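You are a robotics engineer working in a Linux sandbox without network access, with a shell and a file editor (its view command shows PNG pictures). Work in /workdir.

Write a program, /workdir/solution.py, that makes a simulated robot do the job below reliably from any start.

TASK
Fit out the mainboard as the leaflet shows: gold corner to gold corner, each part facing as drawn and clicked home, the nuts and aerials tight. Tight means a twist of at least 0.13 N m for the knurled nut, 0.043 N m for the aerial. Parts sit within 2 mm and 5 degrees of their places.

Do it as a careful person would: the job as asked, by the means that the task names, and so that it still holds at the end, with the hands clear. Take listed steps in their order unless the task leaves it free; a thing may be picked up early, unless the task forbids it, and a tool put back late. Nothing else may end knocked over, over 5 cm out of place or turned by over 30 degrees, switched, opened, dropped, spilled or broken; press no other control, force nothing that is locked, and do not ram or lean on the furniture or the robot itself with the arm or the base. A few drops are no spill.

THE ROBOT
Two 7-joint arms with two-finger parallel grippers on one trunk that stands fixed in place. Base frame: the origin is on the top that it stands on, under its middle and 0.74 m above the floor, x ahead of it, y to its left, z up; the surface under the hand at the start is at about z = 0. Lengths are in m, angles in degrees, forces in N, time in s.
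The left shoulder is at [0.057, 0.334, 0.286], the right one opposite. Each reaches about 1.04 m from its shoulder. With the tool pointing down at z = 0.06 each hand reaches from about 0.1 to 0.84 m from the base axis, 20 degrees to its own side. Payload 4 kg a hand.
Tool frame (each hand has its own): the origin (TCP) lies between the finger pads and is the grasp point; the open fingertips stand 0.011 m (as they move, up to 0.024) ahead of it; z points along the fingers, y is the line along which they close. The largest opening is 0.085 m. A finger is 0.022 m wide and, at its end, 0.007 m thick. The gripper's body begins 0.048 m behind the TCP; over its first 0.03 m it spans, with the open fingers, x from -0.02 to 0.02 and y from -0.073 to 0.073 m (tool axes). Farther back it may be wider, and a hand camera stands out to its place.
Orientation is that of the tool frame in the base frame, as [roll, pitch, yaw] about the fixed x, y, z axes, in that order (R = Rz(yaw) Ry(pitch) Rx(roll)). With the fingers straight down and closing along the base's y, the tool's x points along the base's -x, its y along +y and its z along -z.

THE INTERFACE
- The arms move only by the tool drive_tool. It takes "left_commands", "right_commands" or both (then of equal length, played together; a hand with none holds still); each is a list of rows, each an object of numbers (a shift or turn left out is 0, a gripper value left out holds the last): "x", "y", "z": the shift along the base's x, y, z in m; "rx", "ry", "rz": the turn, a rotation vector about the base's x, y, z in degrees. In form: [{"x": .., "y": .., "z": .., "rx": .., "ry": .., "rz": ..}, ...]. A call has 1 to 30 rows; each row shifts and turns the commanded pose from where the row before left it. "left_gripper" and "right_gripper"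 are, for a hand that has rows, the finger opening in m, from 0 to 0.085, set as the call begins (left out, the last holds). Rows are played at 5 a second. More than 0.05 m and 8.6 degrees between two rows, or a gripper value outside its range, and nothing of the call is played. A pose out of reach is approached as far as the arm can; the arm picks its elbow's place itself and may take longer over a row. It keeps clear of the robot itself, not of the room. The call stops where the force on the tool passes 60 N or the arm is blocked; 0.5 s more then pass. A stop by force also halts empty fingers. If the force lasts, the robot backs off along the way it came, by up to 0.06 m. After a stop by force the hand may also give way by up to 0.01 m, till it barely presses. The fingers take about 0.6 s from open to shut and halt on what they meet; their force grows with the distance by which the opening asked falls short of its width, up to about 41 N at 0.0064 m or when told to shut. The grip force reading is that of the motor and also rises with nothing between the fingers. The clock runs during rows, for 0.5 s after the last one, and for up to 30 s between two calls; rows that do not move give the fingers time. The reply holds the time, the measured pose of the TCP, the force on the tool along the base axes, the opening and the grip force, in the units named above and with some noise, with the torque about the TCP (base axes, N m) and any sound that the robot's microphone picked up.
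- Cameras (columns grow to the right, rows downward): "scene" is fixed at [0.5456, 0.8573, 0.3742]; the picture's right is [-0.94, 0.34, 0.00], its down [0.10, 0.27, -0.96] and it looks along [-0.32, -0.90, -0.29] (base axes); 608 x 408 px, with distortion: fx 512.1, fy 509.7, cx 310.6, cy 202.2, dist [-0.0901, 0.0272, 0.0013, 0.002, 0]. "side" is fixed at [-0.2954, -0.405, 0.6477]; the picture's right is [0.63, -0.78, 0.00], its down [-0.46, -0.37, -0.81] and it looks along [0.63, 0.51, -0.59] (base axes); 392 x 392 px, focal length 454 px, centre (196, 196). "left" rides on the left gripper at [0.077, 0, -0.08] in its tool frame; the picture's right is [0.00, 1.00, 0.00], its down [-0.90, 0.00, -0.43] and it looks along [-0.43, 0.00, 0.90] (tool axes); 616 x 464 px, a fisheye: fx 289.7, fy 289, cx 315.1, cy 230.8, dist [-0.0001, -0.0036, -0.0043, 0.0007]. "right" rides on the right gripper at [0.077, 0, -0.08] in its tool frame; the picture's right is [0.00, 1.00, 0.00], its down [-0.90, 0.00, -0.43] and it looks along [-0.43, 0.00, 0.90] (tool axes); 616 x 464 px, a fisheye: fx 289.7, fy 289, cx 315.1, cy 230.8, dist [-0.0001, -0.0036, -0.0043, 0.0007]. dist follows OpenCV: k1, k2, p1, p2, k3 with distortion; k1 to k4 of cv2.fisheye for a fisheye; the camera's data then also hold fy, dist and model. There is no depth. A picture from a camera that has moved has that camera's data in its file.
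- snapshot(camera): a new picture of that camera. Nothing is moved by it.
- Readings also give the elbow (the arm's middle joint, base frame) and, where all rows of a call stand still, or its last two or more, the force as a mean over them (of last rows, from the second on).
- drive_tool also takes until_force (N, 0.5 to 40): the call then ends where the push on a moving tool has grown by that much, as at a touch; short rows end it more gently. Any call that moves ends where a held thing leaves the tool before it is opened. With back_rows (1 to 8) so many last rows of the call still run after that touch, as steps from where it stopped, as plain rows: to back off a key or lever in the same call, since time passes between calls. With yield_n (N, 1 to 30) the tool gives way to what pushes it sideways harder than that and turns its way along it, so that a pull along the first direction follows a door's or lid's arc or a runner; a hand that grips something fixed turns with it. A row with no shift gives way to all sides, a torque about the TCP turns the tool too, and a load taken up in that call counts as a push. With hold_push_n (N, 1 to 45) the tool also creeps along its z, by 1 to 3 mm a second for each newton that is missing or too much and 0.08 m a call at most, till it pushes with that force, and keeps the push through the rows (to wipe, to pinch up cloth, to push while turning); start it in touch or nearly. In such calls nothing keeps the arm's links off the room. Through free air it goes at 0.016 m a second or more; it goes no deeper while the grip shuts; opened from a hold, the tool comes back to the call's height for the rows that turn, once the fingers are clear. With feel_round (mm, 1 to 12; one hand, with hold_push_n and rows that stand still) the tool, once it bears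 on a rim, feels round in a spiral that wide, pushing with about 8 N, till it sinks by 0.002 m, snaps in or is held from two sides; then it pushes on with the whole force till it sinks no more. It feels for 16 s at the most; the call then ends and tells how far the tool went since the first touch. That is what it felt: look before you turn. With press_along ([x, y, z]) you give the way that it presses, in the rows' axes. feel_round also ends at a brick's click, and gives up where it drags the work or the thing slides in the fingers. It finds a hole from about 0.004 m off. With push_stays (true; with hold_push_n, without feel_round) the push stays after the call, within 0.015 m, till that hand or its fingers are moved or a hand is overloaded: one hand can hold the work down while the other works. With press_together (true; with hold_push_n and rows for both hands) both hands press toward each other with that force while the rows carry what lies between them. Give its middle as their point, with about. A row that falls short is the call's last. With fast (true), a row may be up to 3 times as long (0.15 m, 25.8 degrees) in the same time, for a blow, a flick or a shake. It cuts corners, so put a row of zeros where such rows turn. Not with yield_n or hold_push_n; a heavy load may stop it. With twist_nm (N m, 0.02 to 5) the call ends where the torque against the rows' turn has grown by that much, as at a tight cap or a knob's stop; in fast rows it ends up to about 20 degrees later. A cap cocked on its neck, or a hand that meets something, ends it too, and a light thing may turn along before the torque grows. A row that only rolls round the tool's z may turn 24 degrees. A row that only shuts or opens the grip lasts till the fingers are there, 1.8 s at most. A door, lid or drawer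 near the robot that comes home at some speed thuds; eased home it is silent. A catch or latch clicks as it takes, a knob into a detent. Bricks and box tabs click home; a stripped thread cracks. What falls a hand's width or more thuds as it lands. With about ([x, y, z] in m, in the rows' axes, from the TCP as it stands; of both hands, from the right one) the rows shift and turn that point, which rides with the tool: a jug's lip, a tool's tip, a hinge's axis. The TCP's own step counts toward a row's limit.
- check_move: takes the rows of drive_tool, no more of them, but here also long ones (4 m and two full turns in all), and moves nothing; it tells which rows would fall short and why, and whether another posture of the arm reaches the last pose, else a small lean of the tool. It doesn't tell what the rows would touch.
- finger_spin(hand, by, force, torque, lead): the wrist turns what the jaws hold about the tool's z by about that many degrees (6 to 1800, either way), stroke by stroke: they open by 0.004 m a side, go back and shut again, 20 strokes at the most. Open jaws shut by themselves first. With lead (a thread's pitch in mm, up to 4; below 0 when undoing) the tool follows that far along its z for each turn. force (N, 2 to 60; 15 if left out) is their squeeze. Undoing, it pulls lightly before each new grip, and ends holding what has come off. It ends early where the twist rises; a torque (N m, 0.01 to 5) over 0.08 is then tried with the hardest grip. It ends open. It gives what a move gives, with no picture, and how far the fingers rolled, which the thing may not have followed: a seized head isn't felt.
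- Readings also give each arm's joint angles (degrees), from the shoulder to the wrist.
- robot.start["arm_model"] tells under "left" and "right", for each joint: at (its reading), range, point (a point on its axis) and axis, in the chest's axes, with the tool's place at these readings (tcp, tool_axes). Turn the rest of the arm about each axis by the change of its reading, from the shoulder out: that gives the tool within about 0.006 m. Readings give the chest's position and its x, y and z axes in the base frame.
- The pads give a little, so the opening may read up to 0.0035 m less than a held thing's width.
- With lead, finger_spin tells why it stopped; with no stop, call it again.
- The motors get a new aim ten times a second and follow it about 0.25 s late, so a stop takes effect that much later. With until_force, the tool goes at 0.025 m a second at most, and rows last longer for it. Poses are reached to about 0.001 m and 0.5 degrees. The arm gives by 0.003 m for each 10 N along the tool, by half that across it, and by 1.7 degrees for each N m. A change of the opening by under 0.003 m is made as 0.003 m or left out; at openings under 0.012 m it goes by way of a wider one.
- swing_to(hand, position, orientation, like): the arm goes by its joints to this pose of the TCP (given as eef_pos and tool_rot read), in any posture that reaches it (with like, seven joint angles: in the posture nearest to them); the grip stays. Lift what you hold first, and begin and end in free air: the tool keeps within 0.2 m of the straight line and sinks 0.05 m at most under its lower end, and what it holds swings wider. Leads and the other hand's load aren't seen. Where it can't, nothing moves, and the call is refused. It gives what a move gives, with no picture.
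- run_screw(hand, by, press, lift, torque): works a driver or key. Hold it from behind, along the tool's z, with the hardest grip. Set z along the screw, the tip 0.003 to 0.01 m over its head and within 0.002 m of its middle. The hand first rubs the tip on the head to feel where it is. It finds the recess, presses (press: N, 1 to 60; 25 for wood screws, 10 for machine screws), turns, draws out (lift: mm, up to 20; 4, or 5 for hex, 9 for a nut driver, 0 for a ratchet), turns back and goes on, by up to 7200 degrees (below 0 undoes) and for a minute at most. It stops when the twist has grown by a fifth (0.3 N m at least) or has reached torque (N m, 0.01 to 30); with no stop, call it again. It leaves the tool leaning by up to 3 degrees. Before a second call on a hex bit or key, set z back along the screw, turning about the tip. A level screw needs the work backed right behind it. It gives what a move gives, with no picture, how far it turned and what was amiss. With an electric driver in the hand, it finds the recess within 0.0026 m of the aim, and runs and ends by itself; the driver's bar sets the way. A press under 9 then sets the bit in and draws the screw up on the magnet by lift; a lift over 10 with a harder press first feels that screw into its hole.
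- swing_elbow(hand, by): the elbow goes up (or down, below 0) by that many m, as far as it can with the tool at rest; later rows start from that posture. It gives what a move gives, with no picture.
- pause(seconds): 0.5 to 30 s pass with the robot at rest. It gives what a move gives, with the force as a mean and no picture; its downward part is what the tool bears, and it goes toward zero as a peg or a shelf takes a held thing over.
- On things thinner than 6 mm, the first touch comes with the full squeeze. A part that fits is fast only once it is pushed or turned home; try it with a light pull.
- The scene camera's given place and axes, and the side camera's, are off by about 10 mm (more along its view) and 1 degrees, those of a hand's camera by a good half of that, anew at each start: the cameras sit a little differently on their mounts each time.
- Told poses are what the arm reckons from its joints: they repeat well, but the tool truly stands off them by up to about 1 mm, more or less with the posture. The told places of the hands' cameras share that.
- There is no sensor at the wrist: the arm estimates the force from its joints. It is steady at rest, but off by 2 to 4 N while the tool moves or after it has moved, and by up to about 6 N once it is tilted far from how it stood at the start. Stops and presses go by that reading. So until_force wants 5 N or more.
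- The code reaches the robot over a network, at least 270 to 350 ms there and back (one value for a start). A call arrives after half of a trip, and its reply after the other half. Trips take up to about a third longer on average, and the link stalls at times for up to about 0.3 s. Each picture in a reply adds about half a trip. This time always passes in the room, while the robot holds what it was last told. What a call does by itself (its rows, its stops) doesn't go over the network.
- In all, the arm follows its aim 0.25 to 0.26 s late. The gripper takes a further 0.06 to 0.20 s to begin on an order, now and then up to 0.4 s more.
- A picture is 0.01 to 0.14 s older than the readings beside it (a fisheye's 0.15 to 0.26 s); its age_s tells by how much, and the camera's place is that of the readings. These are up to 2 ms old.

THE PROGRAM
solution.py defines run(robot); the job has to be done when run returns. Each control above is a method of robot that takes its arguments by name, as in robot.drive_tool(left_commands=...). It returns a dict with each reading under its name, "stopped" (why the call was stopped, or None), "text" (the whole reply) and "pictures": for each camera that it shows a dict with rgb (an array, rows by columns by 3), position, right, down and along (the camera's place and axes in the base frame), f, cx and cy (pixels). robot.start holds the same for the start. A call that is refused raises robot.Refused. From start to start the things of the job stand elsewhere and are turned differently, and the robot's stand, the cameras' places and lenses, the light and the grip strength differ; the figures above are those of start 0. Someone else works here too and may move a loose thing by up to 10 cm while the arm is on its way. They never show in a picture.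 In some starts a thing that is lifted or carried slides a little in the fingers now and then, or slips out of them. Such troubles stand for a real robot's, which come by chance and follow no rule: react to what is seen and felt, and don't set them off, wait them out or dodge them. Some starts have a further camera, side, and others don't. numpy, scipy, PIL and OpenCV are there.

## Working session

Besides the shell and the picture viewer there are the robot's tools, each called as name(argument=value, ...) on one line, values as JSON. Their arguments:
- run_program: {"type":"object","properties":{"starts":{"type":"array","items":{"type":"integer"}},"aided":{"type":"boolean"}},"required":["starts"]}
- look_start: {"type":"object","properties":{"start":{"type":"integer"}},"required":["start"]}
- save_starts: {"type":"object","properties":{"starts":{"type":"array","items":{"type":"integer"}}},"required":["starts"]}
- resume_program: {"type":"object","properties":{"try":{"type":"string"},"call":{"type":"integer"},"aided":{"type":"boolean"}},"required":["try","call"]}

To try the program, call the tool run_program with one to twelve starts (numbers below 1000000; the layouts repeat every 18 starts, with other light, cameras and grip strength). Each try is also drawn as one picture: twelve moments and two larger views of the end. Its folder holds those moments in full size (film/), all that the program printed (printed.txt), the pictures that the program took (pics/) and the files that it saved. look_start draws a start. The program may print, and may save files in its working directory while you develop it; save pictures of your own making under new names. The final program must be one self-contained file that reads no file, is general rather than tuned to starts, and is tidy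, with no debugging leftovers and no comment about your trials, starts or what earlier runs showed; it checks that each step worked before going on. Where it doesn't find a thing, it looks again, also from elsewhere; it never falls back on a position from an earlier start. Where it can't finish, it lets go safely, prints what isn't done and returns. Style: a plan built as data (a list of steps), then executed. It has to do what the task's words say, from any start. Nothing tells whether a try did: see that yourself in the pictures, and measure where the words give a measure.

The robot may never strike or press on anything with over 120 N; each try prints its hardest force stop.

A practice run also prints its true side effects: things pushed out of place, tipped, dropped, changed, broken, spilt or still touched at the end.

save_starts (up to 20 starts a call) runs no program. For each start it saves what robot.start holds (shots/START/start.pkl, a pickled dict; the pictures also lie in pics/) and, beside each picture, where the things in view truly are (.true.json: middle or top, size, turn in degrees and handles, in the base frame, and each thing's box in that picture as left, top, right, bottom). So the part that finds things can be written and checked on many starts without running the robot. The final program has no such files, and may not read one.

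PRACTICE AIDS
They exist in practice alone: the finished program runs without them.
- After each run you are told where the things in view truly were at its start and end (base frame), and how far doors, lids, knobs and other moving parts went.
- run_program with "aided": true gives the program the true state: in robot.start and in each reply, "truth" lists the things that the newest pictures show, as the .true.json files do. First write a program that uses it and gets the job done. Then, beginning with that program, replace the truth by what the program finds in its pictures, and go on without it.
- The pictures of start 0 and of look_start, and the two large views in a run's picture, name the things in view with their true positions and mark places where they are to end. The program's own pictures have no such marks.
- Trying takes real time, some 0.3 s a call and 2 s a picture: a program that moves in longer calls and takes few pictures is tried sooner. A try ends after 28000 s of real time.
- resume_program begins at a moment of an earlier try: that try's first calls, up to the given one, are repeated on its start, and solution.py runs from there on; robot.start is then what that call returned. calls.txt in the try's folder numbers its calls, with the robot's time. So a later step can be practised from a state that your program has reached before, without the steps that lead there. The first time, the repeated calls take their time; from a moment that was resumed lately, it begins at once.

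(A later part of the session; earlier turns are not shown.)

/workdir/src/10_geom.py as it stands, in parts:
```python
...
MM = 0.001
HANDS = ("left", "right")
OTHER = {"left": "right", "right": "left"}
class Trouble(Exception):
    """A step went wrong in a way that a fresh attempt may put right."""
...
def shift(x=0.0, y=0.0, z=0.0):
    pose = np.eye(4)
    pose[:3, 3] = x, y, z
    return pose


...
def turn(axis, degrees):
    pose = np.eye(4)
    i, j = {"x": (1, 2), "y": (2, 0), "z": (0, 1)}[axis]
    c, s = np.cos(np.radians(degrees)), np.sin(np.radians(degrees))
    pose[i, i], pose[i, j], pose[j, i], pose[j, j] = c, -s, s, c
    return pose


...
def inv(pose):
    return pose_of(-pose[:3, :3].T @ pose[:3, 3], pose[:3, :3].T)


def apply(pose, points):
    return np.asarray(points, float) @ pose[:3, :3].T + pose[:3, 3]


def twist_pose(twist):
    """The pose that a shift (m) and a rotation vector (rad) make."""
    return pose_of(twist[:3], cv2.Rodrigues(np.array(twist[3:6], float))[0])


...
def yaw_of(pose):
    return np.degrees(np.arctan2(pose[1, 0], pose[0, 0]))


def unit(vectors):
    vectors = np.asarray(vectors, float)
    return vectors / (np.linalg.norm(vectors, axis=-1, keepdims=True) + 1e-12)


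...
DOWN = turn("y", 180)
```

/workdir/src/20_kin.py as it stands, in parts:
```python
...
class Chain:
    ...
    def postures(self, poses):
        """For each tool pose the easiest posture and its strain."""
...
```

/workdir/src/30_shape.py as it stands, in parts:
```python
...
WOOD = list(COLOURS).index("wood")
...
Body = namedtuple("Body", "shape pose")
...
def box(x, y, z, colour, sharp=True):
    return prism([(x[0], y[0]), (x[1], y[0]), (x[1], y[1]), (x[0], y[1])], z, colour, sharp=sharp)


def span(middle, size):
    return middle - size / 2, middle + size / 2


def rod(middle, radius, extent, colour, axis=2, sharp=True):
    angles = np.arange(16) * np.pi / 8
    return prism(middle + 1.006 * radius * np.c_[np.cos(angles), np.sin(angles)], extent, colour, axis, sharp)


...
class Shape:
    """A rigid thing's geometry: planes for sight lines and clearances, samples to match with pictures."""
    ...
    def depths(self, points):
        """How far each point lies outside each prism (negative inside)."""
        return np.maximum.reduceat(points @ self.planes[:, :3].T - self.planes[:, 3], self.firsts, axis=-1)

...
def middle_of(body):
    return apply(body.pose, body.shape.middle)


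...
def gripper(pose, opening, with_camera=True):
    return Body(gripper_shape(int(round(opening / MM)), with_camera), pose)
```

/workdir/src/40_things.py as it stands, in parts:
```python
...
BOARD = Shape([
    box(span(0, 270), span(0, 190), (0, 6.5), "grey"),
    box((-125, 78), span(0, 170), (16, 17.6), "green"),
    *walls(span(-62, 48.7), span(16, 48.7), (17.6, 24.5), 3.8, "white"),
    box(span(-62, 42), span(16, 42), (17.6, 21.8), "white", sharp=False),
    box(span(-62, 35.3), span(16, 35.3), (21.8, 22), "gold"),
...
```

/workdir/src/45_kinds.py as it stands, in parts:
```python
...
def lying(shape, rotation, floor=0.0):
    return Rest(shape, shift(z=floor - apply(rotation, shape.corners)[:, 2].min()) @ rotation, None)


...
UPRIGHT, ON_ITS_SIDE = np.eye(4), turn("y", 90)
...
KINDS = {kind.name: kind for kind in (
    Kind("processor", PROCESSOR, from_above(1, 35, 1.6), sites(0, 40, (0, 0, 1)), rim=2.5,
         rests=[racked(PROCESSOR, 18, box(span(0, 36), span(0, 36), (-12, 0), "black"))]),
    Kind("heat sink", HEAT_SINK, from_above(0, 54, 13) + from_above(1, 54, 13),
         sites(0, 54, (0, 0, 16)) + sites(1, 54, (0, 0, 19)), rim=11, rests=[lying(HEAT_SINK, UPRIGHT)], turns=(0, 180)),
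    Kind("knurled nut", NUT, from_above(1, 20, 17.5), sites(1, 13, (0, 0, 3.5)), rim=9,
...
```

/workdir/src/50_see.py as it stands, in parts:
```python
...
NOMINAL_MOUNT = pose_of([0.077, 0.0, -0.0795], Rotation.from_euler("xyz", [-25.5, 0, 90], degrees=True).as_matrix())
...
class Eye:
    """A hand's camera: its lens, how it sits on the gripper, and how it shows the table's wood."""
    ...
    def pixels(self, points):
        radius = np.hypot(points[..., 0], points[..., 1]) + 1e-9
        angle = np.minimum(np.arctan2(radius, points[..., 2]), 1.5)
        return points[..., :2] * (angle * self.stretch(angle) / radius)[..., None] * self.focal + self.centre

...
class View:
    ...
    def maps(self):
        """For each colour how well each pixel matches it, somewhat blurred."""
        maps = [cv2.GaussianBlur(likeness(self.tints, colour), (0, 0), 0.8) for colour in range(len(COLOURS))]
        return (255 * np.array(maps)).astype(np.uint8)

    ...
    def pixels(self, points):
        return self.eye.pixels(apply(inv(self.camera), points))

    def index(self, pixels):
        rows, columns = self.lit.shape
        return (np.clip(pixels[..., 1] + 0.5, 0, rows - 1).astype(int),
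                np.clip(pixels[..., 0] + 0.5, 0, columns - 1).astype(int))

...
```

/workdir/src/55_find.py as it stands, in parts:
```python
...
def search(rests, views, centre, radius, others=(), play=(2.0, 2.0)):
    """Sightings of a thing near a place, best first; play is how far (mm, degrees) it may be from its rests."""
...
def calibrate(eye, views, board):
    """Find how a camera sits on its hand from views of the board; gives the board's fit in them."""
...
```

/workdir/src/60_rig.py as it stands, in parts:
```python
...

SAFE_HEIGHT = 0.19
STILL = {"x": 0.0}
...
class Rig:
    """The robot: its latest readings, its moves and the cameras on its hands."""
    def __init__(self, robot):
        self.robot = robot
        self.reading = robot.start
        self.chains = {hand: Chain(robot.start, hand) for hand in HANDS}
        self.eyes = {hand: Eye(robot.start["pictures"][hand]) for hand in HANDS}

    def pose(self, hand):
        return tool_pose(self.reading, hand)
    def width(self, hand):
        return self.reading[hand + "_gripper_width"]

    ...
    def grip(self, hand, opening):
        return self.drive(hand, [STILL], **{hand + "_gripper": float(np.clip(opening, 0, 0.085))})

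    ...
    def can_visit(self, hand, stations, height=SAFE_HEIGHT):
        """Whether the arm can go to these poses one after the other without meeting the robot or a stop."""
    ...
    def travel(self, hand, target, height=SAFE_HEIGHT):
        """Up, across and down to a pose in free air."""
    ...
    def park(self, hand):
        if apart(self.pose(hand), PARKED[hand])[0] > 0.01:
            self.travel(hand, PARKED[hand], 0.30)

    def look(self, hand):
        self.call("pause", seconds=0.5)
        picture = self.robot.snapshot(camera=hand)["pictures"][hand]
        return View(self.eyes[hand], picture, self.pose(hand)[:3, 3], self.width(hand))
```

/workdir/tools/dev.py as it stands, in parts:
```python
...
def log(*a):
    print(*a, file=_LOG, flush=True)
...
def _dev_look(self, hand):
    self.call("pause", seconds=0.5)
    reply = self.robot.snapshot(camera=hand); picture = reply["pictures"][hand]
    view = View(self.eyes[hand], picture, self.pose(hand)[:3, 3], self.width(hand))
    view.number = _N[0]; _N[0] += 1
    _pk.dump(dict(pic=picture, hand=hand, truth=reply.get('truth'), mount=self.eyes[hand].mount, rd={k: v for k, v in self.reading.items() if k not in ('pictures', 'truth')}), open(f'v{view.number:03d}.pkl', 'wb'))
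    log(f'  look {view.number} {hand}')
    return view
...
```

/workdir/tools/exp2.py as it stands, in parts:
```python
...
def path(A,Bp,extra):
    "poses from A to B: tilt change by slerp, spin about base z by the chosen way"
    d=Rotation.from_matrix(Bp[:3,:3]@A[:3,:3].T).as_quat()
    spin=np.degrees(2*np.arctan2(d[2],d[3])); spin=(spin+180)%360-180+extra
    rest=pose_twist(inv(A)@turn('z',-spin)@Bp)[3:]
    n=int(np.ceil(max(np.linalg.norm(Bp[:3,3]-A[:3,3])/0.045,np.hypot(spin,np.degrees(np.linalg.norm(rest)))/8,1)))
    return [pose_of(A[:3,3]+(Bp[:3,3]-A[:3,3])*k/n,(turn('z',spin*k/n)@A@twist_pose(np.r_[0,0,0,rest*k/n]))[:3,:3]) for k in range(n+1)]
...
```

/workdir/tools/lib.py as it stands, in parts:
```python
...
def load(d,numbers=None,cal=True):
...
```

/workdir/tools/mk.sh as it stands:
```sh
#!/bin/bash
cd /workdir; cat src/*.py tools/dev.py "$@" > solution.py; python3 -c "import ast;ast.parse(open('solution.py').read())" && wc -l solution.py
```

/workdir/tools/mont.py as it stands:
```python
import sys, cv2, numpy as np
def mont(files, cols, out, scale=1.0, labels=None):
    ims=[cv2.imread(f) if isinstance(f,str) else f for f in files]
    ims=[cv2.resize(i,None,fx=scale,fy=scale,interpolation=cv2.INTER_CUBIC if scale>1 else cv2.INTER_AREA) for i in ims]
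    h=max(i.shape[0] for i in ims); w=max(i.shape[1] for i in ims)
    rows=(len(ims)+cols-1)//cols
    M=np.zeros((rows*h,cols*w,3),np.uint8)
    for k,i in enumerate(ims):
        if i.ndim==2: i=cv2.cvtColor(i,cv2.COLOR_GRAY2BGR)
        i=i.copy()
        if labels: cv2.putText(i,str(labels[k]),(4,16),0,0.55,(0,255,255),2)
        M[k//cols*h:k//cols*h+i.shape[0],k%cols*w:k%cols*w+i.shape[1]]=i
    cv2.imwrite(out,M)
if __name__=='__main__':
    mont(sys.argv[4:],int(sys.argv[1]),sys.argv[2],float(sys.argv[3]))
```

View /workdir/tmp/m.png

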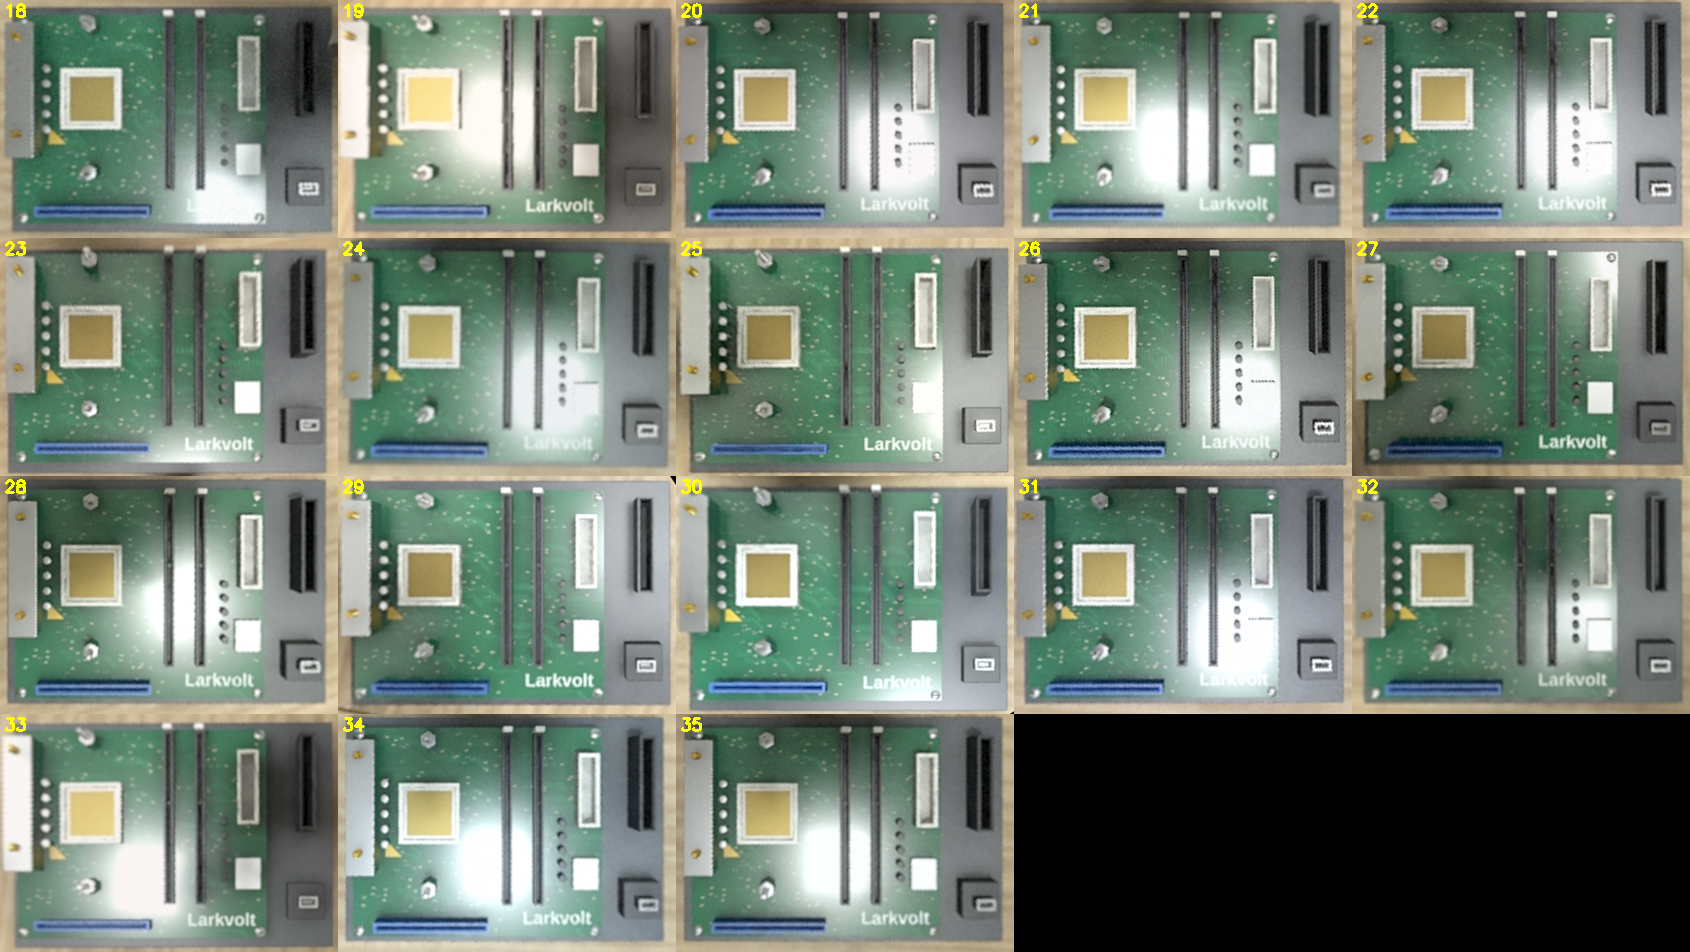

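run_program(starts=[36,37,39,41,44,49,1000,54321], aided=true)

```text
start 36: the program ran to its end; ended at 17 s after 4 calls; force stops 0; side effects: none; picture: runs/020_start36/film.png
truly, at the start (base frame, m): mainboard test stand middle [0.195, 0.044, 0.021], turned -91.0 degrees; processor middle [0.468, 0.019, 0.021], turned -90.0 degrees; heat sink middle [0.372, -0.003, 0.019], turned 158.0 degrees; memory module middle [0.293, 0.274, 0.023], turned -90.0 degrees; memory module middle [0.293, 0.316, 0.023], turned -90.0 degrees; graphics card middle [0.462, 0.123, 0.04], turned -90.0 degrees; power module middle [0.383, 0.178, 0.005], turned 85.0 degrees; solid-state drive middle [0.273, 0.36, 0.056], turned -90.0 degrees; boot stick middle [0.359, 0.358, 0.027], turned -90.0 degrees; small fan middle [0.459, -0.171, 0.008], turned 109.0 degrees; knurled nut middle [0.04, -0.084, 0.01], turned 131.0 degrees; aerial middle [0.443, 0.32, 0.041], turned -90.0 degrees; knurled nut middle [0.221, -0.162, 0.01], turned 42.0 degrees; aerial middle [0.418, 0.364, 0.041], turned -90.0 degrees; mainboard leaflet middle [0.614, 0.097, 0.133], turned -91.0 degrees; torn diaphragm middle [0.328, -0.258, 0.007], turned -90.0 degrees
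truly, at the end (base frame, m): mainboard test stand middle [0.195, 0.044, 0.021], turned -91.0 degrees; processor middle [0.468, 0.019, 0.021], turned -90.0 degrees; heat sink middle [0.372, -0.003, 0.019], turned 158.0 degrees; memory module middle [0.293, 0.274, 0.023], turned -90.0 degrees; memory module middle [0.293, 0.316, 0.023], turned -90.0 degrees; graphics card middle [0.462, 0.123, 0.04], turned -90.0 degrees; power module middle [0.383, 0.178, 0.005], turned 85.0 degrees; solid-state drive middle [0.273, 0.36, 0.056], turned -90.0 degrees; boot stick middle [0.359, 0.358, 0.027], turned -90.0 degrees; small fan middle [0.459, -0.171, 0.008], turned 109.0 degrees; knurled nut middle [0.04, -0.084, 0.01], turned 131.0 degrees; aerial middle [0.443, 0.32, 0.041], turned -90.0 degrees; knurled nut middle [0.221, -0.162, 0.01], turned 42.0 degrees; aerial middle [0.418, 0.364, 0.041], turned -90.0 degrees; mainboard leaflet middle [0.614, 0.097, 0.133], turned -91.0 degrees; scrap tray middle [0.368, -0.625, 0.011], turned -90.0 degrees

start 37: the program ran to its end; ended at 18 s after 4 calls; force stops 0; side effects: none; picture: runs/020_start37/film.png
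truly, at the start (base frame, m): mainboard test stand middle [0.254, -0.07, 0.021], turned 19.0 degrees; processor middle [0.468, -0.131, 0.021], turned -90.0 degrees; heat sink middle [0.203, -0.264, 0.019], turned -93.0 degrees; memory module middle [0.293, 0.124, 0.023], turned -90.0 degrees; memory module middle [0.293, 0.166, 0.023], turned -90.0 degrees; graphics card middle [0.462, -0.027, 0.04], turned -90.0 degrees; power module middle [0.482, 0.242, 0.009], turned 90.0 degrees; solid-state drive middle [0.273, 0.21, 0.056], turned -90.0 degrees; boot stick middle [0.359, 0.208, 0.027], turned -90.0 degrees; small fan middle [0.465, -0.193, 0.008], turned -23.0 degrees; knurled nut middle [0.457, -0.303, 0.01], turned 119.0 degrees; aerial middle [0.443, 0.17, 0.041], turned -90.0 degrees; knurled nut middle [0.401, -0.308, 0.01], turned -97.0 degrees; aerial middle [0.418, 0.214, 0.041], turned -90.0 degrees; torn diaphragm middle [0.328, -0.408, 0.007], turned -90.0 degrees; mainboard leaflet middle [0.622, -0.06, 0.133], turned -90.0 degrees
truly, at the end (base frame, m): mainboard test stand middle [0.254, -0.07, 0.021], turned 19.0 degrees; processor middle [0.468, -0.131, 0.021], turned -90.0 degrees; heat sink middle [0.203, -0.264, 0.019], turned -93.0 degrees; memory module middle [0.293, 0.124, 0.023], turned -90.0 degrees; memory module middle [0.293, 0.166, 0.023], turned -90.0 degrees; graphics card middle [0.462, -0.027, 0.04], turned -90.0 degrees; power module middle [0.482, 0.242, 0.009], turned 90.0 degrees; solid-state drive middle [0.273, 0.21, 0.056], turned -90.0 degrees; boot stick middle [0.359, 0.208, 0.027], turned -90.0 degrees; small fan middle [0.465, -0.193, 0.008], turned -23.0 degrees; knurled nut middle [0.457, -0.303, 0.01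], turned 119.0 degrees; aerial middle [0.443, 0.17, 0.041], turned -90.0 degrees; knurled nut middle [0.401, -0.308, 0.01], turned -97.0 degrees; aerial middle [0.418, 0.214, 0.041], turned -90.0 degrees; mainboard leaflet middle [0.627, -0.062, 0.133], turned -91.0 degrees; transformer middle [0.363, 0.487, 0.019], turned -90.0 degrees

start 39: the program ran to its end; ended at 18 s after 4 calls; force stops 0; side effects: none; picture: runs/020_start39/film.png
truly, at the start (base frame, m): mainboard test stand middle [0.303, -0.059, 0.021], turned -91.0 degrees; processor middle [0.47, -0.133, 0.021], turned -95.0 degrees; heat sink middle [0.087, -0.155, 0.019], turned 169.0 degrees; memory module middle [0.293, 0.124, 0.023], turned -90.0 degrees; memory module middle [0.293, 0.166, 0.023], turned -90.0 degrees; graphics card middle [0.462, -0.027, 0.04], turned -90.0 degrees; power module middle [0.344, 0.267, 0.005], turned -107.0 degrees; solid-state drive middle [0.273, 0.21, 0.056], turned -90.0 degrees; boot stick middle [0.359, 0.208, 0.027], turned -90.0 degrees; small fan middle [0.283, -0.252, 0.008], turned 71.0 degrees; knurled nut middle [0.442, -0.216, 0.01], turned 119.0 degrees; aerial middle [0.443, 0.17, 0.041], turned -90.0 degrees; knurled nut middle [0.159, -0.007, 0.01], turned -84.0 degrees; aerial middle [0.418, 0.214, 0.041], turned -90.0 degrees; mainboard leaflet middle [0.622, -0.059, 0.133], turned -89.0 degrees; timer knob middle [0.298, 0.327, 0.007], turned -90.0 degrees
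truly, at the end (base frame, m): mainboard test stand middle [0.303, -0.059, 0.021], turned -91.0 degrees; processor middle [0.47, -0.133, 0.021], turned -95.0 degrees; heat sink middle [0.087, -0.155, 0.019], turned 169.0 degrees; memory module middle [0.293, 0.124, 0.023], turned -90.0 degrees; memory module middle [0.293, 0.166, 0.023], turned -90.0 degrees; graphics card middle [0.462, -0.027, 0.04], turned -90.0 degrees; power module middle [0.344, 0.267, 0.005], turned -107.0 degrees; solid-state drive middle [0.273, 0.21, 0.056], turned -90.0 degrees; boot stick middle [0.359, 0.208, 0.027], turned -90.0 degrees; small fan middle [0.283, -0.252, 0.008], turned 71.0 degrees; knurled nut middle [0.442, -0.216, 0.01], turned 119.0 degrees; aerial middle [0.443, 0.17, 0.041], turned -90.0 degrees; knurled nut middle [0.159, -0.007, 0.01], turned -84.0 degrees; aerial middle [0.418, 0.214, 0.041], turned -90.0 degrees; mainboard leaflet middle [0.622, -0.059, 0.133], turned -89.0 degrees; transformer middle [0.363, 0.487, 0.019], turned -90.0 degrees

start 41: the program ran to its end; ended at 20 s after 4 calls; force stops 0; side effects: none; picture: runs/020_start41/film.png
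truly, at the start (base frame, m): mainboard test stand middle [0.186, -0.009, 0.021], turned -102.0 degrees; processor middle [0.418, -0.081, 0.021], turned -90.0 degrees; heat sink middle [0.233, -0.217, 0.019], turned -92.0 degrees; memory module middle [0.243, 0.174, 0.023], turned -90.0 degrees; memory module middle [0.243, 0.216, 0.023], turned -90.0 degrees; graphics card middle [0.412, 0.023, 0.04], turned -90.0 degrees; power module middle [0.49, 0.305, 0.005], turned -64.0 degrees; solid-state drive middle [0.223, 0.26, 0.056], turned -90.0 degrees; boot stick middle [0.309, 0.258, 0.027], turned -90.0 degrees; small fan middle [0.427, -0.281, 0.008], turned 106.0 degrees; knurled nut middle [0.367, -0.223, 0.01], turned -92.0 degrees; aerial middle [0.393, 0.22, 0.041], turned -90.0 degrees; knurled nut middle [0.338, -0.108, 0.01], turned -126.0 degrees; aerial middle [0.368, 0.264, 0.041], turned -90.0 degrees; mainboard leaflet middle [0.562, -0.01, 0.133], turned -91.0 degrees; torn diaphragm middle [0.278, -0.358, 0.007], turned -90.0 degrees
truly, at the end (base frame, m): mainboard test stand middle [0.186, -0.009, 0.021], turned -102.0 degrees; processor middle [0.418, -0.081, 0.021], turned -90.0 degrees; heat sink middle [0.233, -0.217, 0.019], turned -92.0 degrees; memory module middle [0.243, 0.174, 0.023], turned -90.0 degrees; memory module middle [0.243, 0.216, 0.023], turned -90.0 degrees; graphics card middle [0.412, 0.023, 0.04], turned -90.0 degrees; power module middle [0.49, 0.305, 0.005], turned -64.0 degrees; solid-state drive middle [0.223, 0.26, 0.056], turned -90.0 degrees; boot stick middle [0.309, 0.258, 0.027], turned -90.0 degrees; small fan middle [0.427, -0.281, 0.008], turned 106.0 degrees; knurled nut middle [0.367, -0.223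, 0.01], turned -92.0 degrees; aerial middle [0.393, 0.22, 0.041], turned -90.0 degrees; knurled nut middle [0.338, -0.108, 0.01], turned -126.0 degrees; aerial middle [0.368, 0.264, 0.041], turned -90.0 degrees; mainboard leaflet middle [0.562, -0.01, 0.133], turned -91.0 degrees; transformer middle [0.313, 0.537, 0.019], turned -90.0 degrees

start 44: the program ran to its end; ended at 15 s after 4 calls; force stops 0; side effects: none; picture: runs/020_start44/film.png
truly, at the start (base frame, m): mainboard test stand middle [0.317, -0.003, 0.021], turned -93.0 degrees; processor middle [0.468, -0.081, 0.021], turned -90.0 degrees; heat sink middle [0.391, -0.252, 0.019], turned -5.0 degrees; memory module middle [0.293, 0.174, 0.023], turned -90.0 degrees; memory module middle [0.293, 0.216, 0.023], turned -90.0 degrees; graphics card middle [0.462, 0.023, 0.04], turned -90.0 degrees; power module middle [0.411, 0.343, 0.005], turned 158.0 degrees; solid-state drive middle [0.273, 0.26, 0.056], turned -90.0 degrees; boot stick middle [0.359, 0.258, 0.027], turned -90.0 degrees; small fan middle [0.121, -0.05, 0.008], turned -122.0 degrees; knurled nut middle [0.297, -0.18, 0.01], turned 60.0 degrees; aerial middle [0.443, 0.22, 0.041], turned -90.0 degrees; knurled nut middle [0.117, -0.172, 0.01], turned -152.0 degrees; aerial middle [0.418, 0.264, 0.041], turned -90.0 degrees; mainboard leaflet middle [0.615, -0.023, 0.133], turned -91.0 degrees; display module middle [0.426, 0.43, 0.007], turned -90.0 degrees
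truly, at the end (base frame, m): mainboard test stand middle [0.317, -0.003, 0.021], turned -93.0 degrees; processor middle [0.468, -0.081, 0.021], turned -90.0 degrees; heat sink middle [0.391, -0.252, 0.019], turned -5.0 degrees; memory module middle [0.293, 0.174, 0.023], turned -90.0 degrees; memory module middle [0.293, 0.216, 0.023], turned -90.0 degrees; graphics card middle [0.462, 0.023, 0.04], turned -90.0 degrees; power module middle [0.411, 0.343, 0.005], turned 158.0 degrees; solid-state drive middle [0.273, 0.26, 0.056], turned -90.0 degrees; boot stick middle [0.359, 0.258, 0.027], turned -90.0 degrees; small fan middle [0.121, -0.05, 0.008], turned -122.0 degrees; knurled nut middle [0.297, -0.18, 0.01], turned 60.0 degrees; aerial middle [0.443, 0.22, 0.041], turned -90.0 degrees; knurled nut middle [0.117, -0.172, 0.01], turned -152.0 degrees; aerial middle [0.418, 0.264, 0.041], turned -90.0 degrees; mainboard leaflet middle [0.615, -0.023, 0.133], turned -91.0 degrees; transformer middle [0.363, 0.537, 0.019], turned -90.0 degrees

start 49: the program ran to its end; ended at 17 s after 5 calls; force stops 0; side effects: none; picture: runs/020_start49/film.png
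truly, at the start (base frame, m): mainboard test stand middle [0.324, 0.04, 0.021], turned -87.0 degrees; processor middle [0.469, -0.034, 0.021], turned -91.0 degrees; heat sink middle [0.134, -0.133, 0.019], turned -12.0 degrees; memory module middle [0.293, 0.224, 0.023], turned -90.0 degrees; memory module middle [0.293, 0.266, 0.023], turned -90.0 degrees; graphics card middle [0.462, 0.073, 0.04], turned -90.0 degrees; power module middle [0.152, 0.147, 0.005], turned -130.0 degrees; solid-state drive middle [0.273, 0.31, 0.056], turned -90.0 degrees; boot stick middle [0.359, 0.308, 0.027], turned -90.0 degrees; small fan middle [0.133, 0.033, 0.008], turned -121.0 degrees; knurled nut middle [0.293, -0.254, 0.01], turned -8.0 degrees; aerial middle [0.443, 0.27, 0.041], turned -90.0 degrees; knurled nut middle [0.488, -0.221, 0.01], turned -81.0 degrees; aerial middle [0.418, 0.314, 0.041], turned -90.0 degrees; mainboard leaflet middle [0.621, 0.103, 0.133], turned -90.0 degrees; display module middle [0.426, 0.48, 0.007], turned -90.0 degrees
truly, at the end (base frame, m): mainboard test stand middle [0.324, 0.04, 0.021], turned -87.0 degrees; processor middle [0.469, -0.034, 0.021], turned -91.0 degrees; heat sink middle [0.134, -0.133, 0.019], turned -12.0 degrees; memory module middle [0.293, 0.224, 0.023], turned -90.0 degrees; memory module middle [0.293, 0.266, 0.023], turned -90.0 degrees; graphics card middle [0.462, 0.073, 0.04], turned -90.0 degrees; power module middle [0.152, 0.147, 0.005], turned -130.0 degrees; solid-state drive middle [0.273, 0.31, 0.056], turned -90.0 degrees; boot stick middle [0.359, 0.308, 0.027], turned -90.0 degrees; small fan middle [0.133, 0.033, 0.008], turned -121.0 degrees; knurled nut middle [0.293, -0.254, 0.01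], turned -8.0 degrees; aerial middle [0.443, 0.27, 0.041], turned -90.0 degrees; knurled nut middle [0.488, -0.221, 0.01], turned -81.0 degrees; aerial middle [0.418, 0.314, 0.041], turned -90.0 degrees; mainboard leaflet middle [0.621, 0.103, 0.133], turned -90.0 degrees; scrap tray middle [0.368, -0.675, 0.011], turned -90.0 degrees

start 1000: the program ran to its end; ended at 18 s after 4 calls; force stops 0; side effects: none; picture: runs/020_start1000/film.png
truly, at the start (base frame, m): mainboard test stand middle [0.229, -0.055, 0.021], turned -112.0 degrees; processor middle [0.468, -0.131, 0.021], turned -90.0 degrees; heat sink middle [0.224, -0.288, 0.019], turned -120.0 degrees; memory module middle [0.293, 0.124, 0.023], turned -90.0 degrees; memory module middle [0.293, 0.166, 0.023], turned -90.0 degrees; graphics card middle [0.462, -0.027, 0.04], turned -90.0 degrees; power module middle [0.138, 0.202, 0.005], turned -13.0 degrees; solid-state drive middle [0.273, 0.21, 0.056], turned -90.0 degrees; boot stick middle [0.359, 0.208, 0.027], turned -90.0 degrees; small fan middle [0.443, -0.256, 0.008], turned 128.0 degrees; knurled nut middle [0.35, -0.351, 0.01], turned -139.0 degrees; aerial middle [0.443, 0.17, 0.041], turned -90.0 degrees; knurled nut middle [0.354, -0.264, 0.01], turned -163.0 degrees; aerial middle [0.418, 0.214, 0.041], turned -90.0 degrees; mainboard leaflet middle [0.614, -0.058, 0.133], turned -89.0 degrees; torn diaphragm middle [0.328, -0.408, 0.007], turned -90.0 degrees
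truly, at the end (base frame, m): mainboard test stand middle [0.229, -0.055, 0.021], turned -112.0 degrees; processor middle [0.468, -0.131, 0.021], turned -90.0 degrees; heat sink middle [0.224, -0.288, 0.019], turned -120.0 degrees; memory module middle [0.293, 0.124, 0.023], turned -90.0 degrees; memory module middle [0.293, 0.166, 0.023], turned -90.0 degrees; graphics card middle [0.462, -0.027, 0.04], turned -90.0 degrees; power module middle [0.138, 0.202, 0.005], turned -13.0 degrees; solid-state drive middle [0.273, 0.21, 0.056], turned -90.0 degrees; boot stick middle [0.359, 0.208, 0.027], turned -90.0 degrees; small fan middle [0.443, -0.256, 0.008], turned 128.0 degrees; knurled nut middle [0.35, -0.351, 0.01], turned -139.0 degrees; aerial middle [0.443, 0.17, 0.041], turned -90.0 degrees; knurled nut middle [0.354, -0.264, 0.01], turned -163.0 degrees; aerial middle [0.418, 0.214, 0.041], turned -90.0 degrees; mainboard leaflet middle [0.62, -0.061, 0.133], turned -89.0 degrees; transformer middle [0.363, 0.487, 0.019], turned -90.0 degrees

start 54321: the program ran to its end; ended at 17 s after 4 calls; force stops 0; side effects: none; picture: runs/020_start54321/film.png
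truly, at the start (base frame, m): mainboard test stand middle [0.249, 0.038, 0.021], turned 5.0 degrees; processor middle [0.468, -0.031, 0.021], turned -90.0 degrees; heat sink middle [0.111, -0.166, 0.019], turned -55.0 degrees; memory module middle [0.293, 0.224, 0.023], turned -90.0 degrees; memory module middle [0.293, 0.266, 0.023], turned -90.0 degrees; graphics card middle [0.462, 0.073, 0.04], turned -90.0 degrees; power module middle [0.566, 0.32, 0.005], turned -96.0 degrees; solid-state drive middle [0.273, 0.31, 0.056], turned -90.0 degrees; boot stick middle [0.359, 0.308, 0.027], turned -90.0 degrees; small fan middle [0.453, -0.204, 0.008], turned 136.0 degrees; knurled nut middle [0.364, -0.105, 0.01], turned 58.0 degrees; aerial middle [0.443, 0.27, 0.041], turned -90.0 degrees; knurled nut middle [0.244, -0.112, 0.01], turned -159.0 degrees; aerial middle [0.418, 0.314, 0.041], turned -90.0 degrees; mainboard leaflet middle [0.615, 0.025, 0.133], turned -93.0 degrees; torn diaphragm middle [0.328, -0.308, 0.007], turned -90.0 degrees
truly, at the end (base frame, m): mainboard test stand middle [0.249, 0.038, 0.021], turned 5.0 degrees; processor middle [0.468, -0.031, 0.021], turned -90.0 degrees; heat sink middle [0.111, -0.166, 0.019], turned -55.0 degrees; memory module middle [0.293, 0.224, 0.023], turned -90.0 degrees; memory module middle [0.293, 0.266, 0.023], turned -90.0 degrees; graphics card middle [0.462, 0.073, 0.04], turned -90.0 degrees; power module middle [0.566, 0.32, 0.005], turned -96.0 degrees; solid-state drive middle [0.273, 0.31, 0.056], turned -90.0 degrees; boot stick middle [0.359, 0.308, 0.027], turned -90.0 degrees; small fan middle [0.453, -0.204, 0.008], turned 136.0 degrees; knurled nut middle [0.364, -0.105, 0.01],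 turned 58.0 degrees; aerial middle [0.443, 0.27, 0.041], turned -90.0 degrees; knurled nut middle [0.244, -0.112, 0.01], turned -159.0 degrees; aerial middle [0.418, 0.314, 0.041], turned -90.0 degrees; mainboard leaflet middle [0.615, 0.025, 0.133], turned -93.0 degrees; scrap tray middle [0.368, -0.675, 0.011], turned -90.0 degrees
```

```bash
cd /workdir; python3 - <<'E'
import pickle,sys,cv2,numpy as np
sys.path.insert(0,'tools')
from mont import mont
S=[36,37,39,41,44,49,1000,54321]
ims=[pickle.load(open(f'runs/020_start{s}/v000.pkl','rb'))['pic']['rgb'][...,::-1] for s in S]
ims=[np.ascontiguousarray(i[::-1,::-1]) for i in ims]
mont(ims,3,'tmp/m.png',1.0,S)
E
```

```text
(no output)
```

View /workdir/tmp/m.png

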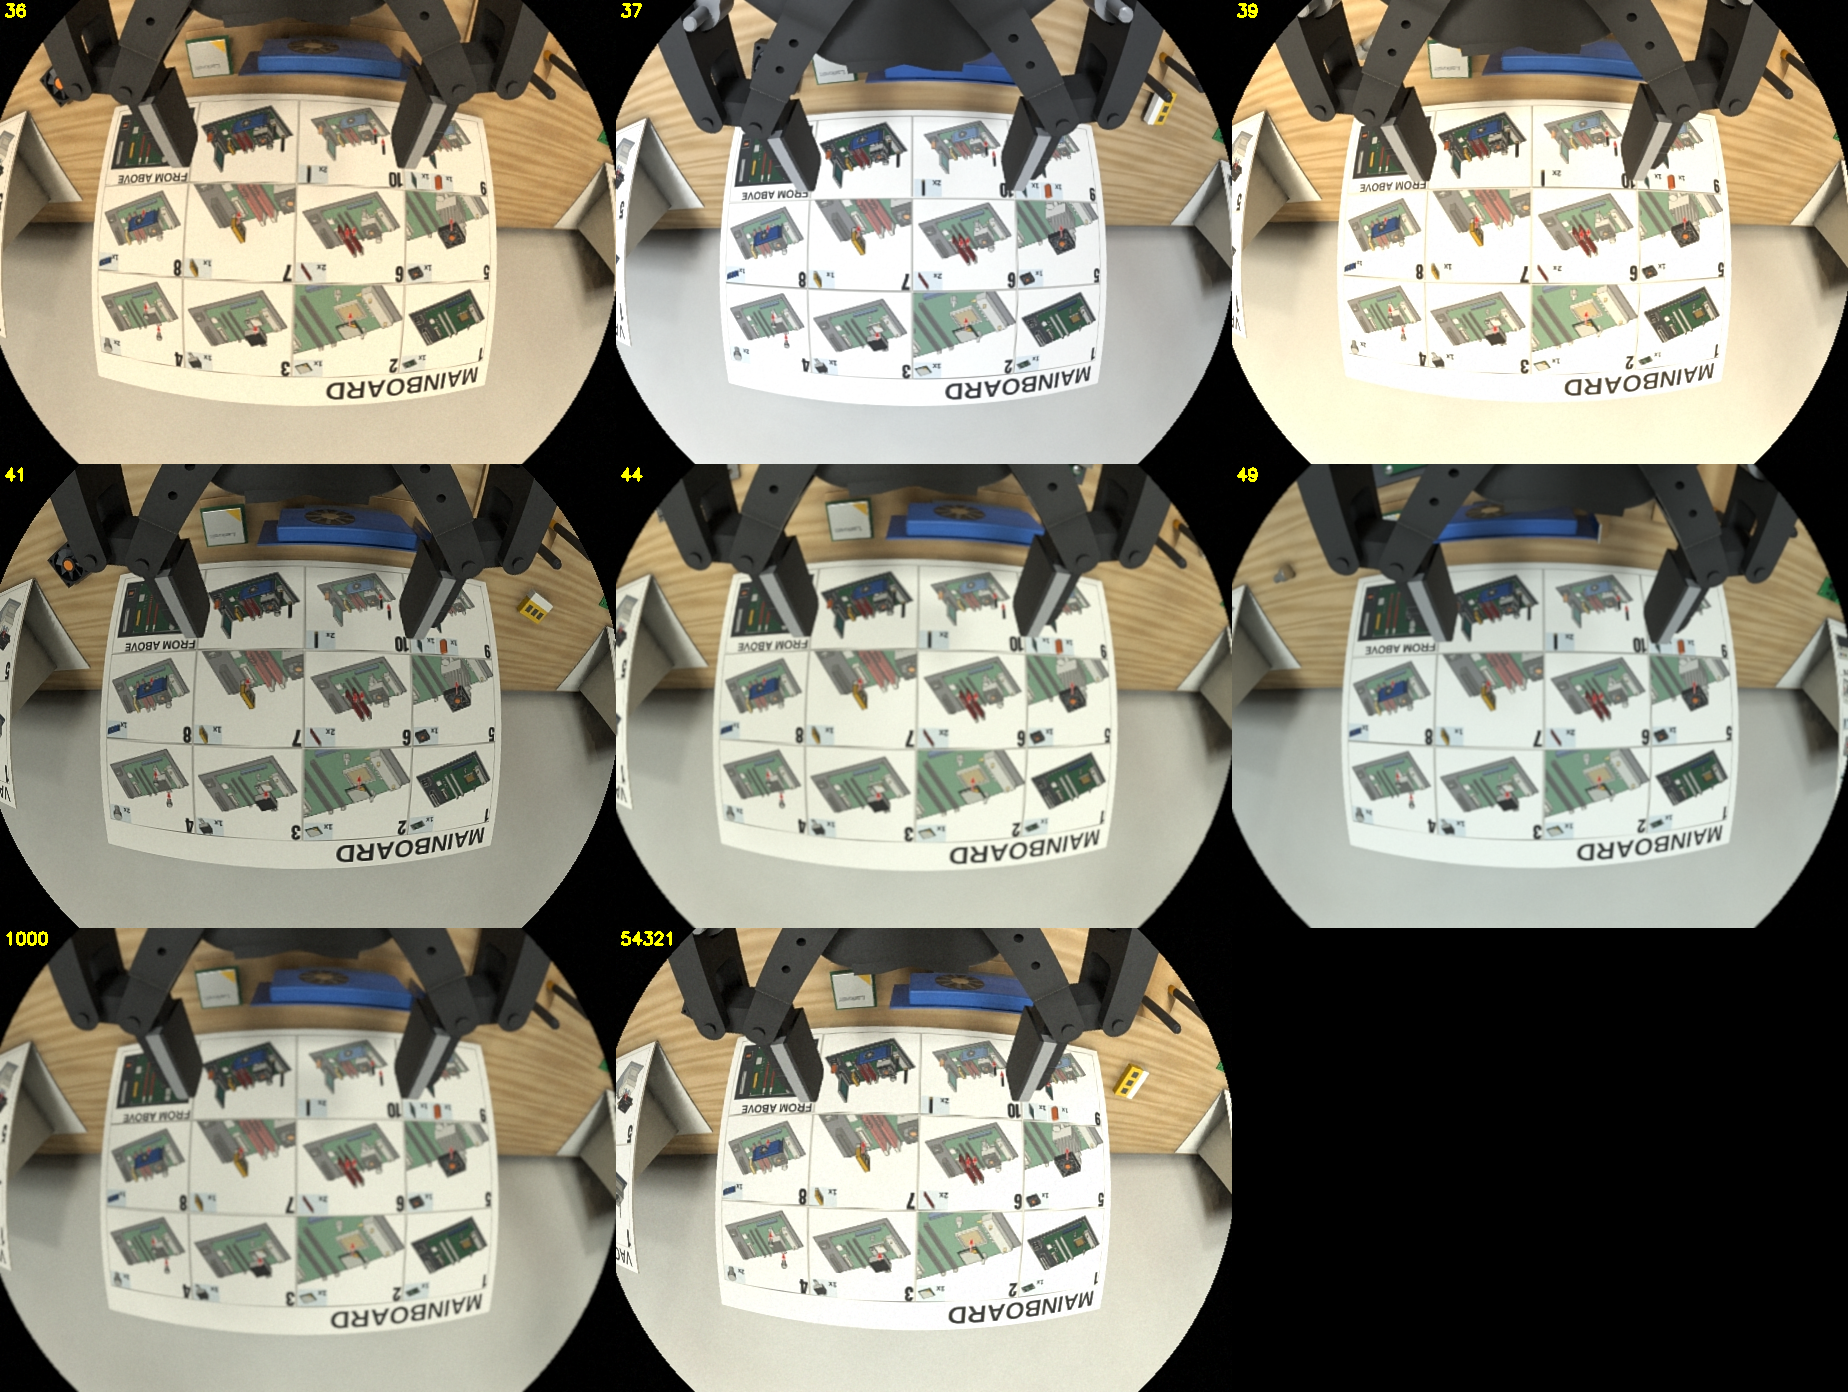

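```bash
cd /workdir; cat > src/70_bench.py <<'E'


# ---------------------------------------------------------------- what is known of the work place

TRUNK = Body(Shape([rod((0, 0), 55, (0, 75), "black"), box((-115, 80), span(0, 60), (75, 100), "black"),
                    rod((-15, 0), 32, (100, 260), "black")], 8), np.eye(4))
TABLE_MIDDLE, TABLE_RADIUS = np.array([0.3, 0.05]), 0.55
OUTLOOKS = ((0.43, 0.36, 180), (0.26, 0.25, 155), (0.45, 0.08, 120), (0.27, 0.50, 250))
CELL, CORNER, CELLS = 0.008, np.array([-0.2, -0.8]), (130, 200)
ROOM = 8 * MM
CONVINCING = 0.42


@dataclass(eq=False)
class Part:
    """A part that waits to be fitted, and the close views of it as it lies."""
    kind: Kind
    pose: np.ndarray
    views: list

    @property
    def body(self):
        return Body(self.kind.shape, self.pose)


def levelled(body):
    """A body's pose without the slight tilt that a fit leaves in it."""
    shape, pose = body
    axis = pose[:3, np.abs(pose[2, :3]).argmax()]
    tilt = np.cross(axis * np.sign(axis[2]), [0, 0, 1])
    if np.linalg.norm(tilt) > np.radians(4.5):
        return pose
    return shift(*middle_of(body)) @ twist_pose(np.r_[0, 0, 0, tilt]) @ shift(*-middle_of(body)) @ pose


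def cell_of(points):
    return tuple(np.clip(np.rint((points[:, :2] - CORNER) / CELL).astype(int), 0, np.subtract(CELLS, 1)).T)


def clearance(hand, body):
    """How near a body comes to a gripper, if nearer than ROOM; below zero where they overlap."""
    points = apply(inv(hand.pose) @ body.pose, body.shape.cloud)
    near = (np.abs(points - hand.shape.middle) < hand.shape.size / 2 + ROOM).all(1)
    return hand.shape.depths(points[near]).min(initial=ROOM) if near.any() else ROOM


def tightness(gap):
    return np.inf if gap < -2 * MM else 1.5 * (1 - min(gap, ROOM) / ROOM) ** 2 + 3 * max(0.0, 1 - gap / MM)


class Bench:
    """The board, the parts and whatever else stands on the table, as the hands' cameras have shown them."""

    def __init__(self, rig):
        self.rig = rig
        self.board = None
        self.fitted, self.loose, self.holders, self.overview = [], [], [], []
        self.heights = np.zeros(CELLS)

    def bodies(self, but=None):
        on_board = [Body(shape, self.board @ pose) for shape, pose in self.fitted]
        return [Body(BOARD, self.board), *on_board, *self.holders, *(part.body for part in self.loose if part is not but)]

    def chart(self):
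        """Map how high unknown things may reach: up to where some picture shows the bare wood behind."""
        levels = np.array([0.003, 0.012, 0.025, 0.04, 0.06, 0.09, 0.13, 0.18, 0.27])
        spots = np.indices(CELLS).reshape(2, -1).T * CELL + CORNER
        free = np.zeros((len(levels), len(spots)), bool)
        for view in self.overview:
            bare = cv2.erode((view.clear & (view.maps[WOOD] > 90)).astype(np.uint8), np.ones((3, 3), np.uint8)) > 0
            free |= [bare[view.index(view.pixels(np.c_[spots, np.full(len(spots), level)]))] for level in levels]
        free[-1] = True
        known = np.zeros(CELLS, np.uint8)
        for shape, pose in self.bodies():
            known[cell_of(apply(pose, shape.cloud))] = 1
        known = cv2.dilate(known, np.ones((5, 5), np.uint8)) > 0
        self.heights = np.where(known, 0, (levels - levels[0])[free.argmax(0)].reshape(CELLS))

    def crowding(self, hand, bodies):
        """A cost for a gripper's nearness to the table, to the bodies and to what the map leaves in doubt."""
        points = apply(hand.pose, hand.shape.cloud[::7])
        cost = 12 * np.clip((self.heights[cell_of(points)] - points[:, 2]) / 0.01 + 0.3, 0, 1).mean()
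        cost += tightness(2 * apply(hand.pose, hand.shape.corners)[:, 2].min())
        for body in (TRUNK, *bodies):
            if np.linalg.norm((middle_of(body) - hand.pose[:3, 3])[:2]) < body.shape.radius + 0.16 and cost < np.inf:
                cost += tightness(clearance(hand, body))
        return cost

    def look_from(self, hand, poses):
        views = []
        for pose in poses:
            if self.rig.can_visit(hand, [pose]):
                self.rig.travel(hand, pose)
                views.append(self.rig.look(hand))
        return views

    def look_round(self, hand, height):
        """Views of this hand's half of the table."""
        side = self.rig.chains[hand].side
        self.rig.clear_way(hand)
        self.rig.grip(hand, 0.085)
        return self.look_from(hand, [shift(x, side * y, height) @ turn("z", side * yaw) @ DOWN for x, y, yaw in OUTLOOKS])

    def circle_board(self, hand):
        """Views of the board from all sides, with the hand at different slants."""
        chain, middle, poses = self.rig.chains[hand], apply(self.board, BOARD.middle), []
        heading = np.degrees(np.arctan2(*(chain.points[1] - middle)[1::-1]))
        for yaw, pitch, roll in ((-80, 0, 0), (-25, -20, 0), (25, 0, 20), (80, 0, 0)):
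            slant = turn("z", heading + yaw) @ DOWN @ turn("y", pitch) @ turn("x", roll * chain.side)
            poses.append(shift(*middle - apply(slant @ NOMINAL_MOUNT, 0.27 * unit([0, -0.2, 1]))) @ slant)
        return self.look_from(hand, poses)

    def survey(self, height):
        """Look the table over with both hands, find the board and calibrate the cameras on it."""
        self.overview = []
        for hand in HANDS:
            views = self.look_round(hand, height)
            sightings = search([lying(BOARD, UPRIGHT)], views, TABLE_MIDDLE, 0.45, play=(5, 1))
            if not sightings:
                raise Trouble("the board is not in sight")
            self.board = sightings[0].fit.pose
            views += self.circle_board(hand)
            fit = calibrate(self.rig.eyes[hand], views, self.board)
            if fit.score < 0.4:
                raise Trouble("the board is not in sight")
            self.board = fit.pose
            self.overview += views
        self.chart()

    def look_at(self, point, earlier=()):
        """A close view of a point, from another side than the earlier ones."""
        slants = [turn("z", yaw) @ DOWN for yaw in range(0, 360, 30)]
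        poses = [shift(*point[:2], max(0.16, point[2] + 0.12)) @ slant @ shift(x=aside)
                 for slant in slants for aside in (0.03, 0.07)]
        costs = np.array([self.crowding(gripper(pose, 0.085), ()) + np.linalg.norm(pose[:2, 3] - point[:2]) * 10
                          + sum(2 * max(0.0, 0.3 + pose[:3, 0] @ view.tool[:3, 0]) for view in earlier) for pose in poses])
        options = [(cost + 0.7 * (hand != self.rig.busy), hand, pose) for hand in HANDS
                   for cost, pose in zip(costs + self.rig.chains[hand].postures(poses)[1], poses) if cost < np.inf]
        for _, hand, pose in sorted(options, key=lambda option: option[0])[:10]:
            self.rig.clear_way(hand)
            if self.rig.width(hand) < 0.08:
                self.rig.grip(hand, 0.085)
            for view in self.look_from(hand, [pose]):
                return view
        raise Trouble("no hand can look there")

    def note(self, kind, sighting, views):
        part = Part(kind, levelled(Body(kind.shape, sighting.fit.pose)), views)
        self.loose.append(part)
        if sighting.rest.holder:
            self.holders.append(Body(sighting.rest.holder, part.pose))
        return part

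    def find(self, kind):
        """Find one more part of a kind in the overview, and make sure of it from close by."""
        for guess in search(kind.rests, self.overview, TABLE_MIDDLE, TABLE_RADIUS, self.bodies())[:5]:
            point = apply(guess.fit.pose, kind.shape.middle)
            views = [self.look_at(point)]
            views.append(self.look_at(point, views))
            sightings = search(kind.rests, views, point, 0.03, self.bodies())
            trace("find", kind, guess, sightings, views)
            if sightings and sightings[0].rank > CONVINCING:
                return self.note(kind, sightings[0], views)
        return None
E
python3 - <<'E'
import re
s=open('/workdir/src/60_rig.py').read()
s=s.replace('SAFE_HEIGHT = 0.19','SAFE_HEIGHT = 0.21')
s=s.replace('''        self.eyes = {hand: Eye(robot.start["pictures"][hand]) for hand in HANDS}
''','''        self.eyes = {hand: Eye(robot.start["pictures"][hand]) for hand in HANDS}
        self.busy = None
''')
s=s.replace('''    def look(self, hand):''','''    def clear_way(self, hand):
        """Take the other arm out of this one's way."""
        self.park(OTHER[hand])
        self.busy = hand

    def look(self, hand):''')
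open('/workdir/src/60_rig.py','w').write(s)
E
cat >> tools/dev.py <<'E'
_KN={'processor':'processor','heat sink':'heat sink','knurled nut':'knurled nut','small fan':'fan','memory module':'memory module','power module':'power module','graphics card':'graphics card','boot stick':'boot stick','solid-state drive':'drive','aerial':'aerial'}
def _err(kind, pose, view):
    m = apply(pose, kind.shape.middle)
    ts = [t for t in getattr(view, 'truth', None) or () if _KN.get(t['name']) == kind.name]
    if not ts: return f'at {(m*1000).round(1)}'
    t = min(ts, key=lambda t: np.linalg.norm(m - t['centre']))
    return f"at {(m*1000).round(0)} err {((m - t['centre'])*1000).round(1)} yaw {(yaw_of(pose) - t['yaw'] + 180) % 360 - 180:.0f} tilt {np.degrees(np.arccos(np.clip(pose[2,2],-1,1))):.0f}/{t['tilt']}"
def trace(what, *a):
    if what == 'find':
        kind, guess, sightings, views = a
        s = sightings[0] if sightings else None
        log(f"FIND {kind.name} v{[v.number for v in views]} guess {guess.rank:.2f}" if guess else f"FIND {kind.name} v{[v.number for v in views]}", f"close {s.rank:.2f} o{s.fit.outline:.2f} c{s.fit.colour:.2f} {_err(kind, s.fit.pose, views[-1])}" if s else 'none')
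    elif what == 'fit':
        tag, kind, fit, view = a
        log(f"FIT {tag} {kind.name} v{view.number} s{fit.score:.2f} o{fit.outline:.2f} c{fit.colour:.2f} {_err(kind, fit.pose, view)}")
    else:
        log(what.upper(), *a)
E
sed -i 's/view.number = _N\[0\]; _N\[0\] += 1/view.number = _N[0]; _N[0] += 1; view.truth = reply.get("truth")/' tools/dev.py
cat > tmp/e9.py <<'E'
def run(robot):
    rig=Rig(robot); b=Bench(rig); b.survey(0.25)
    log('board',b.board[:3,3],yaw_of(b.board),[t for t in robot.start['truth'] if 'stand' in t['name']])
    _pk.dump({h:(rig.eyes[h].mount,b.board) for h in HANDS},open('cal.pkl','wb'))
    for name in ['graphics card','memory module','memory module','drive','aerial','aerial','boot stick','processor','fan','heat sink','power module','knurled nut','knurled nut']:
        if not b.find(KINDS[name]): print('no',name)
    b.chart()
    _pk.dump(dict(h=b.heights,loose=[(p.kind.name,p.pose) for p in b.loose],n=len(b.overview)),open('bench.pkl','wb'))
E
bash tools/mk.sh tmp/e9.py
```

```text
1211 solution.py
```

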